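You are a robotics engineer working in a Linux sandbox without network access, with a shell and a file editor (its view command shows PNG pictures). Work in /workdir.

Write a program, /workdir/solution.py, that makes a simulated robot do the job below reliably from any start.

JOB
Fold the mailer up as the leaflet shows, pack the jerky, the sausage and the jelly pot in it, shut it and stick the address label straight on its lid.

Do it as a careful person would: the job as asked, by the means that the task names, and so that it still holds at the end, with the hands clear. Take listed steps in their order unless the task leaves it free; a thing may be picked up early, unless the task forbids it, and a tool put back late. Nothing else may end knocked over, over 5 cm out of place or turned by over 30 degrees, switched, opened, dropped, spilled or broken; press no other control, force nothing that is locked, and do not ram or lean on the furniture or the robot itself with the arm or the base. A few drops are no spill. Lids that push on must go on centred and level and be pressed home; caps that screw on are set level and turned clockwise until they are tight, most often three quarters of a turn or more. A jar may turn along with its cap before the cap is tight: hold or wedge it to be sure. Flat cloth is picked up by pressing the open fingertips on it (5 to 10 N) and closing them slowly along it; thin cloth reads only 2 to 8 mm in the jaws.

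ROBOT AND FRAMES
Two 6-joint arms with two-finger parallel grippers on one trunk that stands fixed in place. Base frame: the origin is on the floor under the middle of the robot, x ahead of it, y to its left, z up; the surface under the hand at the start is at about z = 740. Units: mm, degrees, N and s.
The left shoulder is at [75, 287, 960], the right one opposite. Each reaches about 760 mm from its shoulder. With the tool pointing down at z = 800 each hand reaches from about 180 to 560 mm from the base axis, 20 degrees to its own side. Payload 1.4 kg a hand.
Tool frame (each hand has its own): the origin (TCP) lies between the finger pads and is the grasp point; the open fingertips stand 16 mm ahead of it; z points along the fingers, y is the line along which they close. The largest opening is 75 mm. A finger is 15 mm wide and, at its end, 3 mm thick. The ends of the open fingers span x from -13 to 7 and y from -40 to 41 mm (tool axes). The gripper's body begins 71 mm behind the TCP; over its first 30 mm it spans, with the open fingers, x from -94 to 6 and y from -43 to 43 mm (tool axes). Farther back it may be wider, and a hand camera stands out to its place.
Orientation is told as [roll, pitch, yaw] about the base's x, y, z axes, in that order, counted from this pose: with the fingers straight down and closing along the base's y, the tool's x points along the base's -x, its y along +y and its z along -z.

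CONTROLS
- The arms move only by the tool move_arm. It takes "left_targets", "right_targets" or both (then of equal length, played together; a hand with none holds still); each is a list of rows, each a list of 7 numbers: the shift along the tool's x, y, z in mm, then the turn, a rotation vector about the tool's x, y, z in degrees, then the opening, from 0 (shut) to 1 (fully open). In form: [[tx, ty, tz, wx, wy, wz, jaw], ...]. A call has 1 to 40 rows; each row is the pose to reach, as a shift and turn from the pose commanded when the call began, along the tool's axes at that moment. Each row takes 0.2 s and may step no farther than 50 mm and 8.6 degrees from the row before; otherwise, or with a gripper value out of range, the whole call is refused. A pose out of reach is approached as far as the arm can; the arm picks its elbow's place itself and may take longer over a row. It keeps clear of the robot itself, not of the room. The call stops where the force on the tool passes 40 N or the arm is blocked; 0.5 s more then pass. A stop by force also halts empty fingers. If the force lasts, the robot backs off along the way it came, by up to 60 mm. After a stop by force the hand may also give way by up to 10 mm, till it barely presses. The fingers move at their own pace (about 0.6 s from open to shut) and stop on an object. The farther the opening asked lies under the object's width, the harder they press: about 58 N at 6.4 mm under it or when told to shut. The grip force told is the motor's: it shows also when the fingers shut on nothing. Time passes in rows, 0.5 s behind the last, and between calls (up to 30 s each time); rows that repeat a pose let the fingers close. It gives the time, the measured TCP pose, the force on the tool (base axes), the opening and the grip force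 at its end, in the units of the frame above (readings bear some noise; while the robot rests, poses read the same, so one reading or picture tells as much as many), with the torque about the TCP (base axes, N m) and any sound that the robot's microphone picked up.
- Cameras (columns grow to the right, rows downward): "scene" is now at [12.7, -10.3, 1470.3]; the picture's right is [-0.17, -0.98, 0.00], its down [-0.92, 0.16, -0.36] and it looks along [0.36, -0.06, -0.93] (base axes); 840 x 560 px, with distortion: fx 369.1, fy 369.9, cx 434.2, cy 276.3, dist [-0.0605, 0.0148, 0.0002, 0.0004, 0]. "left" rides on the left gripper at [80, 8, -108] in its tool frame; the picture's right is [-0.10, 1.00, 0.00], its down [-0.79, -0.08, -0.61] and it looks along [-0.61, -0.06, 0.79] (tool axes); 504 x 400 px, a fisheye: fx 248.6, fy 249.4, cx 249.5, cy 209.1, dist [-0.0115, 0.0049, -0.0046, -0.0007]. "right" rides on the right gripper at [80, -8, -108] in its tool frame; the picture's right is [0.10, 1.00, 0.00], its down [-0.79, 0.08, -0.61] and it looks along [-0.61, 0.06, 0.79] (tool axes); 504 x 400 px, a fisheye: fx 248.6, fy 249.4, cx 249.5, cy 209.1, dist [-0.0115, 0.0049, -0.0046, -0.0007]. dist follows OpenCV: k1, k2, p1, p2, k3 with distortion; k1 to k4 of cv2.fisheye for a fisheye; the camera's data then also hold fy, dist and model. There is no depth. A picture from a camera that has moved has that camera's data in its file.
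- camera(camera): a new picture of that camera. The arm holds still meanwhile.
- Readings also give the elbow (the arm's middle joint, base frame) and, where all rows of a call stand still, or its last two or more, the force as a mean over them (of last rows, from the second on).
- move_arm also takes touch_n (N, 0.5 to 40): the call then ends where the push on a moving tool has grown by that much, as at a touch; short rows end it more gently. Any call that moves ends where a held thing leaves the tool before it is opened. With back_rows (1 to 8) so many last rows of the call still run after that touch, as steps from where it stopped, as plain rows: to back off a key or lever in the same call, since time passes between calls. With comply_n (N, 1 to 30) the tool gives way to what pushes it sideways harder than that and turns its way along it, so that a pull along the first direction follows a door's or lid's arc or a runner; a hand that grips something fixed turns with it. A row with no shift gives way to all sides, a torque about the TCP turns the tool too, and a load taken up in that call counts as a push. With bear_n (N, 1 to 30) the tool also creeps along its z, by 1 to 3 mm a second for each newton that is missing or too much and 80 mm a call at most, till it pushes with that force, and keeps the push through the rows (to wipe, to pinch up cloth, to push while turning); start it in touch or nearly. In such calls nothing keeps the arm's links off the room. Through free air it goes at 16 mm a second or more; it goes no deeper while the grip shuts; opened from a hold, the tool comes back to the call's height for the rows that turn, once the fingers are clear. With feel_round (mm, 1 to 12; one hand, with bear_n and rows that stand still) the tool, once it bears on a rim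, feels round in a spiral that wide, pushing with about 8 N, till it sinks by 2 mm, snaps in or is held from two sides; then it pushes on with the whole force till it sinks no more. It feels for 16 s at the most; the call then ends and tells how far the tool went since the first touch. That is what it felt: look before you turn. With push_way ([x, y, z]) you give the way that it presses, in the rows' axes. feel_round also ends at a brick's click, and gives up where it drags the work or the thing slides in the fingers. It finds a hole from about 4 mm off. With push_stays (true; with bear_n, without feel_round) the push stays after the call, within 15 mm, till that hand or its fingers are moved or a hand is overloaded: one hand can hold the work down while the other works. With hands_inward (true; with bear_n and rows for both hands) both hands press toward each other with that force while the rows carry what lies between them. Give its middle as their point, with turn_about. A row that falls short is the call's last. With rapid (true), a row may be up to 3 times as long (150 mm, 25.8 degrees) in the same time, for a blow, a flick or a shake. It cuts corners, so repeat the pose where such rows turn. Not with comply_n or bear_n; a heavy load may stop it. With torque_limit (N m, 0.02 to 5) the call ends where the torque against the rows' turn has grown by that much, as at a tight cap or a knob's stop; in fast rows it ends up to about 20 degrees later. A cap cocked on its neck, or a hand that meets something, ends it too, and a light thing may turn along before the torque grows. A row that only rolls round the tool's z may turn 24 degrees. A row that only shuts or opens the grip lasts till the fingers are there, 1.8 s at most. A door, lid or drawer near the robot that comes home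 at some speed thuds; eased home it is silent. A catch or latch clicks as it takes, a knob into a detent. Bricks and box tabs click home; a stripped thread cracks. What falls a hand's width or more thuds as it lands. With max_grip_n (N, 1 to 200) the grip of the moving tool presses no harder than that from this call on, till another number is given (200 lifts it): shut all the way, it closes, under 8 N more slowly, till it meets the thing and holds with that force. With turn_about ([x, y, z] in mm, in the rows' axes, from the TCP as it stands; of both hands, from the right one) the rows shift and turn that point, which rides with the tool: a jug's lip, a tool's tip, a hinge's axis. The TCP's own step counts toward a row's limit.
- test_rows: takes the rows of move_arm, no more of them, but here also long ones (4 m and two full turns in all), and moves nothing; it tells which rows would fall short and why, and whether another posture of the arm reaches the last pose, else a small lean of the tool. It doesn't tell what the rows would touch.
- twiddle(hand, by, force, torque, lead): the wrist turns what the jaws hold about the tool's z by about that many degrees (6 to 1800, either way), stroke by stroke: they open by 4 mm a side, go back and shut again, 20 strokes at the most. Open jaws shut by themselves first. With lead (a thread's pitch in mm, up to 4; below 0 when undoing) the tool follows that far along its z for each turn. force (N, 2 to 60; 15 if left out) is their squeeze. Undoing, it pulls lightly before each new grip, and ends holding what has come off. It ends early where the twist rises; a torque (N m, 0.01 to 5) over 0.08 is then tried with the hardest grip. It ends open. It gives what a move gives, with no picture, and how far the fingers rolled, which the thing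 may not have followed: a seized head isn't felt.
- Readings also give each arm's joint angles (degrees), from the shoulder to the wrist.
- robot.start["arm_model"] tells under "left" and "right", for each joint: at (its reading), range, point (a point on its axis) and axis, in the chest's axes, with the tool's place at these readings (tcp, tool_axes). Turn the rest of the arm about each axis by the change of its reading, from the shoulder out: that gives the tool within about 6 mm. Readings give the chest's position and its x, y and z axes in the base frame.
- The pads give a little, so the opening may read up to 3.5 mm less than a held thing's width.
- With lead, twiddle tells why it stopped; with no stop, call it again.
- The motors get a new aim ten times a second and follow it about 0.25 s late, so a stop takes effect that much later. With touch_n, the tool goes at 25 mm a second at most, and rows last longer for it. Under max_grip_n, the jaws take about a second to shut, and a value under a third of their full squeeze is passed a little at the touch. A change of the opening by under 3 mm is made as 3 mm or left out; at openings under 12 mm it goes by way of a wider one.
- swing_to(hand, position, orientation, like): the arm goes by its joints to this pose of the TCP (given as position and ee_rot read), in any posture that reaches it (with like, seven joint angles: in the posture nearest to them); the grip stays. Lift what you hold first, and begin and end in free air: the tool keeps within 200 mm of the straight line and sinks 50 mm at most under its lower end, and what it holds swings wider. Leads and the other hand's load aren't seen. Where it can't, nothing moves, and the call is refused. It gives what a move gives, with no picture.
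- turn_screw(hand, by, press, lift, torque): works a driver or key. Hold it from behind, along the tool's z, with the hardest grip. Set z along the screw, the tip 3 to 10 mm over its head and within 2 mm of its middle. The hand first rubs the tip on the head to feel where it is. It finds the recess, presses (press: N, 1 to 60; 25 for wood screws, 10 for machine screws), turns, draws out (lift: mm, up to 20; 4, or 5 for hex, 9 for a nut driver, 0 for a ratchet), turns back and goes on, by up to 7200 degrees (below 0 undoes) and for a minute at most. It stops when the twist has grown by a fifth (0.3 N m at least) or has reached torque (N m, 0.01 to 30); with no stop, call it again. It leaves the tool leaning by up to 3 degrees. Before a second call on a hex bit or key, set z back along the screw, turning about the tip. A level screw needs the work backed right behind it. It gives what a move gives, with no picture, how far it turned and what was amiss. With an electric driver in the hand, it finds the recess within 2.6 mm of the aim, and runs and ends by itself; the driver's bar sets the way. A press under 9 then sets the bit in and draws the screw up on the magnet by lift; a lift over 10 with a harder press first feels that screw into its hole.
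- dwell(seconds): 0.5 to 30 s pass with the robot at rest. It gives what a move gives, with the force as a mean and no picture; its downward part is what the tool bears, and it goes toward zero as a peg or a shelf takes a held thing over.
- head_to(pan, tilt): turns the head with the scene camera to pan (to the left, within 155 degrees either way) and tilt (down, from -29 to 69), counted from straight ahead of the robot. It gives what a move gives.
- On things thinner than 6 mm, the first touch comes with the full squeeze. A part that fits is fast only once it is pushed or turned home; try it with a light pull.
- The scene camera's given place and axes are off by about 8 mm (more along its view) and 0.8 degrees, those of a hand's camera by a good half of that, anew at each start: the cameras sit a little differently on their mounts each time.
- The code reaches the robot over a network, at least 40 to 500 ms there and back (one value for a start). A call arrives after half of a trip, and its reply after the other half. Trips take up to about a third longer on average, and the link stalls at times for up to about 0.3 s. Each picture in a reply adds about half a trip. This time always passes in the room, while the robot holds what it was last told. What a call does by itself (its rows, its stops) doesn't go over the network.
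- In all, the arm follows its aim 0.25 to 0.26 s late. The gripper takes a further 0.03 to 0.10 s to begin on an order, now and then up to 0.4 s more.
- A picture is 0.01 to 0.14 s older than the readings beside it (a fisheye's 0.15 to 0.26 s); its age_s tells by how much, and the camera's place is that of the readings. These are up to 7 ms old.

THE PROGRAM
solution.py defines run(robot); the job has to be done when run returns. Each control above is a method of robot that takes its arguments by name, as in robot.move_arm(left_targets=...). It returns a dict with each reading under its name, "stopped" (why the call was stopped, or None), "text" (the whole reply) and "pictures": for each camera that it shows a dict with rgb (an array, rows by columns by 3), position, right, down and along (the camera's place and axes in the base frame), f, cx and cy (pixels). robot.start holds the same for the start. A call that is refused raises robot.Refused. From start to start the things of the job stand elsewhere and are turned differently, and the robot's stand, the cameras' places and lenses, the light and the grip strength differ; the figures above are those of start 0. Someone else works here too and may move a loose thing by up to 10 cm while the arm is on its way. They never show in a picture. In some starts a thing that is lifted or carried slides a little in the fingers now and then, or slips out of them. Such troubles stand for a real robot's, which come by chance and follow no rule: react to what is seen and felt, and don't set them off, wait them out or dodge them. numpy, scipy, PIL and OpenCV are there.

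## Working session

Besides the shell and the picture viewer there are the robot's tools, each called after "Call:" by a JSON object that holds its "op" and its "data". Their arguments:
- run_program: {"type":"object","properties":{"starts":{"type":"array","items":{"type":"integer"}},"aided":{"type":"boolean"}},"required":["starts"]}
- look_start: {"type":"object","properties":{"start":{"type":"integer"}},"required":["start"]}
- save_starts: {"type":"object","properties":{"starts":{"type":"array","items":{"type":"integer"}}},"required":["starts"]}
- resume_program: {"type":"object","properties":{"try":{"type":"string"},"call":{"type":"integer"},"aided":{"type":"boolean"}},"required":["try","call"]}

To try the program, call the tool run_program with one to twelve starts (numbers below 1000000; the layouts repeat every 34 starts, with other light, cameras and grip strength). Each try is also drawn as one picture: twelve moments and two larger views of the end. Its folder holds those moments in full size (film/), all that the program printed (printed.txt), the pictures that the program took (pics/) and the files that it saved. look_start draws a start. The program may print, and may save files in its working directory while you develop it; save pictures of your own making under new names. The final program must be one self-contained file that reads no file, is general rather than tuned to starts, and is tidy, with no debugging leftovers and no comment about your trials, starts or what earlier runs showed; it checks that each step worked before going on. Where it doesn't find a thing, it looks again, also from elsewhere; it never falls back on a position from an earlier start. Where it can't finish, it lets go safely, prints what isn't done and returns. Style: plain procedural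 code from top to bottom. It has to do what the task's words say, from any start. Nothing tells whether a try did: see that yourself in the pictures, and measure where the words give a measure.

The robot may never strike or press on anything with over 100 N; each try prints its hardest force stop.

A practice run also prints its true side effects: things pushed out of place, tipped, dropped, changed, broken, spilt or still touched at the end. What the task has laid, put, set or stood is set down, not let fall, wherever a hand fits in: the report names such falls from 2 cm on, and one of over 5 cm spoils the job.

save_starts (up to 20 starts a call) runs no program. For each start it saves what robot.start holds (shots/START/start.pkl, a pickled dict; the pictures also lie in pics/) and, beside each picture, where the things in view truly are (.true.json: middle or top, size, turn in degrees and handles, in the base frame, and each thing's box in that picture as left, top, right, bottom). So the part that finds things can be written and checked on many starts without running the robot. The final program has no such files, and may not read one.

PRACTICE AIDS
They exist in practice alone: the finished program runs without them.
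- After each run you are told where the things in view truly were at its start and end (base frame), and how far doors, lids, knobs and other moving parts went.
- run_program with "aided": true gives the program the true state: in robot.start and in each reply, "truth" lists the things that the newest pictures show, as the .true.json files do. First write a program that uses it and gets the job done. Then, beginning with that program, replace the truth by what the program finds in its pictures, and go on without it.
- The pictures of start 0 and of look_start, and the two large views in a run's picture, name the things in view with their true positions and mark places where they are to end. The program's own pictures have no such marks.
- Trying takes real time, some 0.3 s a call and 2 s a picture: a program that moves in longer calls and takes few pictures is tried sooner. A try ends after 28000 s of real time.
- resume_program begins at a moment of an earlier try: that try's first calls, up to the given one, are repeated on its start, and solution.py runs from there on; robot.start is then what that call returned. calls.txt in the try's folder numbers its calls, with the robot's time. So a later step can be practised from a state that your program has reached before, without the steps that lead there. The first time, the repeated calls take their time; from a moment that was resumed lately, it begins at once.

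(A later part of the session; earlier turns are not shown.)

Call:
{"op": "resume_program", "data": {"try": "runs/073_start4", "call": 337, "aided": true}}

```text
start 4: the program ran to its end; ended at 789 s after 21 calls; force stops 0; side effects: none; picture: runs/074_start4/film.png
truly, at the start (base frame, mm): mailer middle [367.0, 103.0, 741.0], turned -165.0 degrees; jerky middle [301.0, 339.0, 750.0], turned 35.0 degrees; mailer inside top [368.0, 99.0, 743.0], turned -165.0 degrees; sausage middle [457.0, 437.0, 758.0], turned 39.0 degrees; jelly pot middle [333.0, 439.0, 759.0], turned 72.0 degrees; address label middle [386.0, -324.0, 815.0], turned -109.0 degrees; label feeder middle [425.0, -337.0, 777.0], turned -109.0 degrees; mailer front wall middle [343.0, 195.0, 741.0], turned to 0.0 degrees (shut 90.0, open 0.0); mailer left front ear middle [465.0, 226.0, 741.0], turned to -0.0 degrees (shut 90.0, open 0.0); mailer right front ear middle [223.0, 163.0, 741.0], turned to -0.0 degrees (shut 90.0, open 0.0); mailer tuck flap middle [438.0, -169.0, 741.0], turned to -0.0 degrees (shut 90.0, open 0.0); mailer right lid wing middle [304.0, -111.0, 741.0], turned to 0.0 degrees (shut 90.0, open 0.0); mailer left outer wall middle [499.0, 137.0, 741.0], turned to 0.0 degrees (shut 90.0, open 0.0); mailer right outer wall middle [236.0, 69.0, 741.0], turned to -0.0 degrees (shut 90.0, open 0.0); mailer left wall top middle [535.0, 146.0, 741.0], turned to 0.0 degrees (shut 90.0, open 0.0); mailer right wall top middle [200.0, 59.0, 741.0], turned to -0.0 degrees (shut 90.0, open 0.0)
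truly, at the end (base frame, mm): address label middle [392.0, -53.0, 810.0], turned -90.0 degrees; label feeder middle [426.0, -338.0, 777.0], turned -109.0 degrees; mailer right wall top middle [387.0, -128.0, 811.0], turned to 89.7 degrees (shut 90.0, open 0.0); mailer right outer wall middle [387.0, -131.0, 776.0], turned to 89.6 degrees (shut 90.0, open 0.0); mailer right lid wing middle [388.0, -120.0, 782.0], turned to 89.1 degrees (shut 90.0, open 0.0); mailer right inner wall middle [387.0, -124.0, 777.0], turned to 89.7 degrees (shut 90.0, open 0.0); mailer left wall top middle [386.0, 68.0, 811.0], turned to 90.0 degrees (shut 90.0, open 0.0); mailer left front ear middle [352.0, 67.0, 775.0], turned to 89.5 degrees (shut 90.0, open 0.0); mailer left outer wall middle [386.0, 71.0, 776.0], turned to 89.6 degrees (shut 90.0, open 0.0); mailer left inner wall middle [386.0, 64.0, 777.0], turned to 89.4 degrees (shut 90.0, open 0.0); mailer left lid wing middle [387.0, 60.0, 782.0], turned to 89.1 degrees (shut 90.0, open 0.0); mailer lid middle [387.0, -30.0, 808.0], turned to 91.1 degrees (shut 90.0, open 0.0); mailer front wall middle [325.0, -30.0, 776.0], turned to 89.3 degrees (shut 90.0, open 0.0); mailer tuck flap middle [328.0, -30.0, 775.0], turned to 88.5 degrees (shut 90.0, open 0.0)
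truly, parts that move: mailer front wall turns from 90 (shut) to 0 (open) degrees: 0 at the start, 0 to 89.3 on the way, 89.3 at the end; mailer left front ear turns from 90 (shut) to 0 (open) degrees: -0 at the start, -0 to 89.5 on the way, 89.5 at the end; mailer right front ear turns from 90 (shut) to 0 (open) degrees: -0 at the start, -0 to 89.5 on the way, 89.5 at the end; mailer tuck flap turns from 90 (shut) to 0 (open) degrees: -0 at the start, -0 to 88.5 on the way, 88.5 at the end; mailer right lid wing turns from 90 (shut) to 0 (open) degrees: 0 at the start, 0 to 89.1 on the way, 89.1 at the end; mailer left outer wall turns from 90 (shut) to 0 (open) degrees: 0 at the start, 0 to 89.6 on the way, 89.6 at the end; mailer right outer wall turns from 90 (shut) to 0 (open) degrees: -0 at the start, -0 to 89.6 on the way, 89.6 at the end; mailer left wall top turns from 90 (shut) to 0 (open) degrees: 0 at the start, 0 to 90 on the way, 90 at the end
checkpoint 754.2_1698_969.pkl 754.5_1698_968.pkl
[758] over [[397.0, -52.0, 847.0], [60.0, 84.0, 0.0], -89.0, 45, [818.0, 876.0]] [426.0, -338.0, 777.0] [377.  -54.6 869.2] [ 1.2 -0.3 -0.3] 0.3
[760] touch [[400.0, -52.0, 838.0], [60.0, 84.0, 0.0], -89.0, 39, [811.0, 864.0]] None [376.6 -53.4 857.5] [ 1.9 -0.1 -0.6] 0.3
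[763] laid [[395.0, -53.0, 819.0], [60.0, 84.0, 0.0], -90.0, 0, [811.0, 827.0]] None [363.9 -53.6 820.6] [ 0.4 -0.2  0.3] 0.3
[771] held [[394.0, -53.0, 818.0], [60.0, 84.0, 0.0], -90.0, 0, [810.0, 826.0]] None [363.6 -53.7 820.3] [ 0.4 -0.1  0.2] 0.3
[773] opened [[393.0, -53.0, 815.0], [60.0, 84.0, 0.0], -90.0, 1, [810.0, 821.0]] None [364.4 -55.7 822.7] [ 1.5 -0.3 -0.7] 16.5
[776] pulled [[392.0, -53.0, 811.0], [60.0, 84.0, 0.0], -90.0, 1, [809.0, 812.0]] None [343.7 -54.5 823.7] [ 0.  -0.3  0.3] 16.5
[778] away [[392.0, -53.0, 811.0], [60.0, 84.0, 0.0], -90.0, 1, [809.0, 812.0]] None [316.3 -56.9 895.4] [ 0.4 -0.2 -0.6] 16.5
[789] end [[392.0, -53.0, 810.0], [60.0, 84.0, 0.0], -90.0, 2, [808.0, 812.0]] [426.0, -338.0, 777.0] [ 301.  -399.7  985. ] [ 0.1 -0.  -0.7] 16.5
```

```bash
cd /workdir; wc dev/*.py; cat solution.py
```

```text
  261   903 17722 dev/act.py
   16    57   770 dev/geo.py
   20    56   910 dev/kin.py
   21    59  1268 dev/lay.py
  184   724 10800 dev/lib.py
   10    39   549 dev/mont.py
   30    91  1930 dev/peel.py
   11    27   482 dev/rect.py
   17    55   854 dev/t1.py
   13    32   589 dev/t2.py
    9    34   487 dev/t3.py
    4    16   261 dev/t4.py
   19    89  1525 dev/v.py
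  615  2182 38147 total
import sys; sys.path.insert(0,'/workdir/dev')
from act import *
def run(robot):
    init(robot); S['tolerant']=1
    cam('scene'); setM(); h='right'
    stick_label()
```

```bash
cd /workdir; cat dev/lib.py
```

```text
import numpy as np, cv2, time, pickle, json
from scipy.spatial.transform import Rotation as Rot, Slerp
np.set_printoptions(precision=1,suppress=True,linewidth=200)
R0=np.diag([-1.,1,-1])
def A(*x): return np.array(x,float)
def unit(v): v=np.asarray(v,float); return v/np.linalg.norm(v)
def rpy2R(r): return Rot.from_euler('xyz',r,degrees=True).as_matrix()@R0
def R2rpy(R): return Rot.from_matrix(R@R0).as_euler('xyz',degrees=True)
def rot(axis,deg): return Rot.from_rotvec(unit(axis)*np.radians(deg)).as_matrix()
X,Y,Z=np.eye(3)
def frame(z,x):
    z=unit(z); x=unit(np.asarray(x,float)-z*np.dot(x,z)); return np.column_stack([x,np.cross(z,x),z])
LIM=A([-148,173],[-88,118],[2,175],[-88,88],[2,178],[-118,118])
def chain(hand,q):
    s=1 if hand=='left' else -1
    R=rot(Z,-s*q[0]); o=A(60,300*s,960); sh=o+R@A(20,0,0)
    R=R@rot(Y,q[1]); el=sh+R@A(0,0,264)
    R=R@rot(Y,q[2]-90); w=el+R@A(245,0,60)
    R=R@rot(Y,q[3]-90); c=w+R@A(0,0,-74)
    R=R@rot(X,s*(q[4]-90))@rot(Z,s*q[5]); p=c+R@A(-44,0,-166.3)
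    return sh,el,w,c,p,R@R0
def fk(hand,q): return chain(hand,q)[4:]
def ik(hand,p,R):
    s=1 if hand=='left' else -1
    c=p-R@A(44,0,166.3); d=c-A(60,300*s,960); az=np.degrees(np.arctan2(d[1],d[0]))
    M=rot(Z,-az)@R@R0
    b=np.degrees(np.arcsin(np.clip(-M[1,2],-1,1))); a=np.degrees(np.arctan2(M[0,2],M[2,2])); g=np.degrees(np.arctan2(M[1,0],M[1,1]))
    w=A(np.hypot(d[0],d[1])-20,0,d[2])+rot(Y,a)@A(0,0,74)
    L=np.linalg.norm(w); l2=np.hypot(245,60)
    cs=(L*L-264**2-l2*l2)/(2*264*l2)
    if abs(cs)>1: return None
    bend=np.arccos(cs); q2=np.degrees(np.arctan2(w[0],w[2])-np.arctan2(l2*np.sin(bend),264+l2*np.cos(bend)))
    q3=np.degrees(bend)+np.degrees(np.arctan2(60,245))
    return A(-s*az,q2,q3,(a-q2-q3+180+180)%360-180,90+s*b,s*g)
def margin(hand,p,R):
    q=ik(hand,p,R)
    if q is None: return -99
    m=np.minimum(q-LIM[:,0],LIM[:,1]-q); return min(m.min(),q[2]-14)
S={}
def init(robot):
    S['robot']=robot; take(robot.start)
    for h in('left','right'):
        S[h]=list(meas(h))+[min(1,S['r'][h+'_finger_gap']/75)]
    if robot.start['time']>0:
        import glob,os
        key=lambda f:A(*map(float,os.path.basename(f)[:-4].split('_')))
        dist=lambda f:np.abs((key(f)-key(ckname()))*[2,1,1]).sum()-1e-5*(os.path.getmtime(f)-time.time())
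        f=min(glob.glob('/workdir/dev/ck/*.pkl'),key=dist); print('checkpoint',os.path.basename(f),os.path.basename(ckname()))
        if dist(f)<25: T=S.get('truth',{}); S.update(pickle.load(open(f,'rb'))); S.setdefault('truth',{}).update(T)
def ckname():
    r=S['r']; return '/workdir/dev/ck/%.1f_%.0f_%.0f.pkl'%(r['time'],sum(r['left_position']),sum(r['right_position']))
def ck():
    try: pickle.dump({k:v for k,v in S.items() if k not in('robot','r')},open(ckname(),'wb'))
    except OSError as e: print('ck',e)
def take(r):
    if 'left_position' in r: S['r']=r
    if r.get('truth'):
        S.setdefault('truth',{}).update({t['name']:t for t in r['truth']})
    return r
def meas(h): return A(*S['r'][h+'_position']),rpy2R(S['r'][h+'_ee_rot'])
def joints(h): return np.delete(S['r'][h+'_joint angles'],2)
def force(h): return A(*S['r'][h+'_wrist_force'])
def rep(tag='',hs=('left','right')):
    r=S['r']; print(f"[{r['time']:.1f}] {tag}",*[f"{h[0]}: p{meas(h)[0]} e{meas(h)[0]-S[h][0]} F{force(h)} g{r[h+'_finger_gap']}/{r[h+'_gripper_force']}" for h in hs], r['stopped'] or '', r.get('sound',''))
def swing(h,p,R):
    q=ik(h,A(*p),R)
    r=take(S['robot'].swing_to(hand=h,position=[float(x) for x in p],orientation=[float(x) for x in R2rpy(R)],**({} if q is None else {'like':[float(x) for x in np.insert(q,2,0)]})))
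    S[h][0],S[h][1]=A(*p),R
    if r['stopped']: print('swing stopped',r['stopped']); S[h][0],S[h][1]=meas(h)
    return r
def move(left=None,right=None,step=30,turn=8,**kw):
    """each: list of (p,R,jaw) with None = keep"""
    W={h:w for h,w in(('left',left),('right',right)) if w is not None}
    for h in W:
        if isinstance(W[h],tuple): W[h]=[W[h]]
    n=max(len(w) for w in W.values()); rows={h:[] for h in W}; cur={h:list(S[h]) for h in W}
    for i in range(n):
        nxt={}
        for h in W:
            w=W[h][i] if i<len(W[h]) else ()
            w=list(w)+[None]*(3-len(w)); nxt[h]=[c if x is None else x for c,x in zip(cur[h],w)]; nxt[h][0]=A(*nxt[h][0])
        rv={h:Rot.from_matrix(cur[h][1].T@nxt[h][1]).as_rotvec() for h in W}
        k=max(max(1,int(np.ceil(np.linalg.norm(nxt[h][0]-cur[h][0])/step-1e-6)),int(np.ceil(np.degrees(np.linalg.norm(rv[h]))/turn-1e-6))) for h in W)
        for h in W:
            for j in range(1,k+1):
                f=j/k; rows[h].append((cur[h][0]*(1-f)+nxt[h][0]*f,cur[h][1]@Rot.from_rotvec(rv[h]*f).as_matrix(),cur[h][2]*(1-f)+nxt[h][2]*f))
        cur=nxt
    N=len(next(iter(rows.values())))
    for a in range(0,N,40):
        args={}
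        for h in W:
            p0,Rc,_=S[h]
            args[h+'_targets']=[[*map(float,Rc.T@(p-p0)),*map(float,Rot.from_matrix(Rc.T@R).as_rotvec(degrees=True)),float(np.clip(j,0,1))] for p,R,j in rows[h][a:a+40]]
        ck(); r=take(S['robot'].move_arm(**args,**kw))
        for h in W: S[h]=list(rows[h][a:a+40][-1])
        extra=[k for k in r if not any(k.endswith(e) for e in('_position','_ee_rot','_wrist_force','_moment','_finger_gap','_gripper_force','mean force','joint angles','_elbow',"z of")) and k not in('stops so far','hardest press of base, trunk or arm so far','stopped','text','time','truth','pictures','chest position','chest axes','head pan, tilt')]
        for k in extra: print('   *',k,r[k])
        if r['stopped'] or any('out of reach' in k for k in r):
            print('   stopped:',r['stopped'])
            if not r['stopped'] and not S.get('tolerant'): raise RuntimeError('short')
            for h in(('left','right') if r['stopped'] else W): S[h][0],S[h][1]=meas(h)
            break
    return r
def cam(c):
    ck(); r=take(S['robot'].camera(camera=c)); ck(); return r['pictures'][c]
def camR(c): return np.array([c['right'],c['down'],c['along']],float)
def Kof(c): return np.array([[c['f'],0,c['cx']],[0,c['fy'],c['cy']],[0,0,1.]])
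def project(c,P):
    P=np.asarray(P,float); Q=(P.reshape(-1,3)-c['position'])@camR(c).T; d=c['dist']
    if c['model']=='fisheye':
        r=np.hypot(Q[:,0],Q[:,1])+1e-9; t=np.arctan2(r,Q[:,2]); t2=t*t
        k=t*(1+t2*(d[0]+t2*(d[1]+t2*(d[2]+t2*d[3]))))/r; x,y=Q[:,0]*k,Q[:,1]*k
    else:
        a,b=Q[:,0]/Q[:,2],Q[:,1]/Q[:,2]; r2=a*a+b*b; k=1+r2*(d[0]+r2*(d[1]+r2*d[4]))
        x=a*k+2*d[2]*a*b+d[3]*(r2+2*a*a); y=b*k+d[2]*(r2+2*b*b)+2*d[3]*a*b
    return np.stack([c['f']*x+c['cx'],c['fy']*y+c['cy']],-1).reshape(P.shape[:-1]+(2,))
def rays(c,uv):
    uv=np.asarray(uv,float).reshape(-1,1,2)
    if c['model']=='fisheye':
        x=(uv[:,0]-[c['cx'],c['cy']])/[c['f'],c['fy']]; td=np.hypot(*x.T)+1e-9; t=td.copy(); d=c['dist']
        for _ in range(8): t2=t*t; t=td/(1+t2*(d[0]+t2*(d[1]+t2*(d[2]+t2*d[3]))))
        v=np.column_stack([x*(np.sin(t)/td)[:,None],np.cos(t)])
    else:
        n=cv2.undistortPoints(uv,Kof(c),np.array(c['dist'],float))[:,0]; v=np.column_stack([n,np.ones(len(n))]); v/=np.linalg.norm(v,axis=1)[:,None]
    return v@camR(c)
def onplane(c,uv,z):
    v=rays(c,uv); return np.array(c['position'])+v*((z-c['position'][2])/v[:,2])[:,None]
def load(path):
    c=json.load(open(path.replace('.png','.json'))); c={k:(np.array(v) if isinstance(v,list) else v) for k,v in c.items()}
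    c['rgb']=cv2.imread(path)[:,:,::-1].copy(); return c
def warp(c,o,ex,ey,w,h,s=1):
    u,v=np.meshgrid(np.arange(int(w*s))/s,np.arange(int(h*s))/s)
    uv=project(c,A(*o)+u[...,None]*A(*ex)+v[...,None]*A(*ey)).astype(np.float32)
    return cv2.remap(c['rgb'],uv[...,0],uv[...,1],cv2.INTER_CUBIC)
def lookpose(hand,eye,target,xdir):
    """tool pose that puts the hand camera at eye, looking at target"""
    s=1 if hand=='left' else -1
    C=frame(A(-.61,-.06*s,.79),A(-.1*s,1,0)); al=unit(A(*target)-A(*eye)); dn=unit(A(*xdir)-al*np.dot(xdir,al))
    R=frame(al,np.cross(dn,al))@C.T
    return A(*eye)-R@A(80,8*s,-108),R
def setM():
    m=S['truth']['mailer']; S['MR']=rot(Z,m['yaw']); S['Mo']=A(*m['centre'][:2],740)
def M(x,y,z): return S['Mo']+S['MR']@A(x,y,z)
def Mv(x,y,z): return S['MR']@A(x,y,z)
def inM(p): return S['MR'].T@(A(*p)-S['Mo'])
def tip(p,R,jaw=None,y=0,x=0): return (A(*p)-R@A(x,y,16),R,jaw)
def mtip(h,y=0): p,R=meas(h); return inM(p+R@A(0,y,16))
SH={'front wall':'F','back wall':'B','left front ear':'lfe','right front ear':'rfe','left back ear':'lbe','right back ear':'rbe','left outer wall':'Lo','left wall top':'Lt','left inner wall':'Li','right outer wall':'Ro','right wall top':'Rt','right inner wall':'Ri','lid':'lid','left lid wing':'lw','right lid wing':'rw','tuck flap':'tf'}
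def state(tag=''):
    T={t['name']:t for t in S['r'].get('truth') or []}
    m=T.get('mailer')
    print(f"[{S['r']['time']:.1f}] {tag}:",(f"M{m['centre'][0]:.0f},{m['centre'][1]:.0f},{m['centre'][2]-741:.0f} y{m['yaw']:.0f} t{m['tilt']}" if m else ''),' '.join(f"{s}={T['mailer '+n]['now']:.0f}" for n,s in SH.items() if 'mailer '+n in T and abs(T['mailer '+n]['now'])>1.5 and abs(T['mailer '+n]['now']-S.setdefault('last',{}).get(n,0))>.9))
    for n in SH:
        if 'mailer '+n in T and abs(T['mailer '+n]['now']-S.setdefault('last',{}).get(n,0))>.9: S['last'][n]=T['mailer '+n]['now']
def dwell(s=.5): return take(S['robot'].dwell(seconds=s))
def ang(n):
    for t in S['r'].get('truth') or []:
        if t['name']=='mailer '+n: return t['now']
def cs(a): return np.cos(np.radians(a)),np.sin(np.radians(a))
def jac(h,q):
    p,R=fk(h,q); J=np.zeros((6,6))
    for i in range(6):
        d=np.zeros(6);d[i]=.01;p2,R2=fk(h,q+d)
        J[:3,i]=(p2-p)/1000/np.radians(.01); J[3:,i]=Rot.from_matrix(R2@R.T).as_rotvec()/np.radians(.01)
    return J
def jrep(h):
    q=joints(h); qc=ik(h,S[h][0],S[h][1]); w=np.r_[force(h),S['r'][h+'_moment']]
    with open('jlog.txt','a') as f: print(h,*qc,*q,*w,file=f)
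    return qc-q,jac(h,q).T@w
KQ=A(80,80,80,10,10,10)
def lean(h,w,F,at=(0,0,16)):
    p,R=w[0],w[1]; q=ik(h,p,R)
    if q is None: raise RuntimeError(f'unreachable {p}')
    F=A(*F); tau=jac(h,q).T@np.r_[F,np.cross(R@A(*at)/1000,F)]
    return (*fk(h,q+np.degrees(tau/KQ)),w[2] if len(w)>2 else None)
def felt(h,at=(0,0,16)):
    """force the tip exerts, from joint deflections (weighted by friction)"""
    q=joints(h); qc=ik(h,S[h][0],S[h][1]); J=jac(h,q); r=meas(h)[1]@A(*at)/1000
    Jt=J[:3]+np.cross(J[3:].T,r).T; w=1/A(.7,1,1,.1,.1,.1)
    return np.linalg.lstsq(Jt.T*w[:,None],KQ*np.radians(qc-q)*w,rcond=None)[0]
def hold(h,p,R,F=20):
    swing(h,*tip(p+A(0,0,60),R)[:2]); move(**{h:[tip(p+A(0,0,20),R,0),tip(p+A(0,0,4),R,0),lean(h,tip(p+A(0,0,4),R,0),[0,0,-F])]},step=12)
def best(h,cands,pts):
    return max(cands,key=lambda R:min(margin(h,*tip(p,R)[:2]) for p in pts))
```

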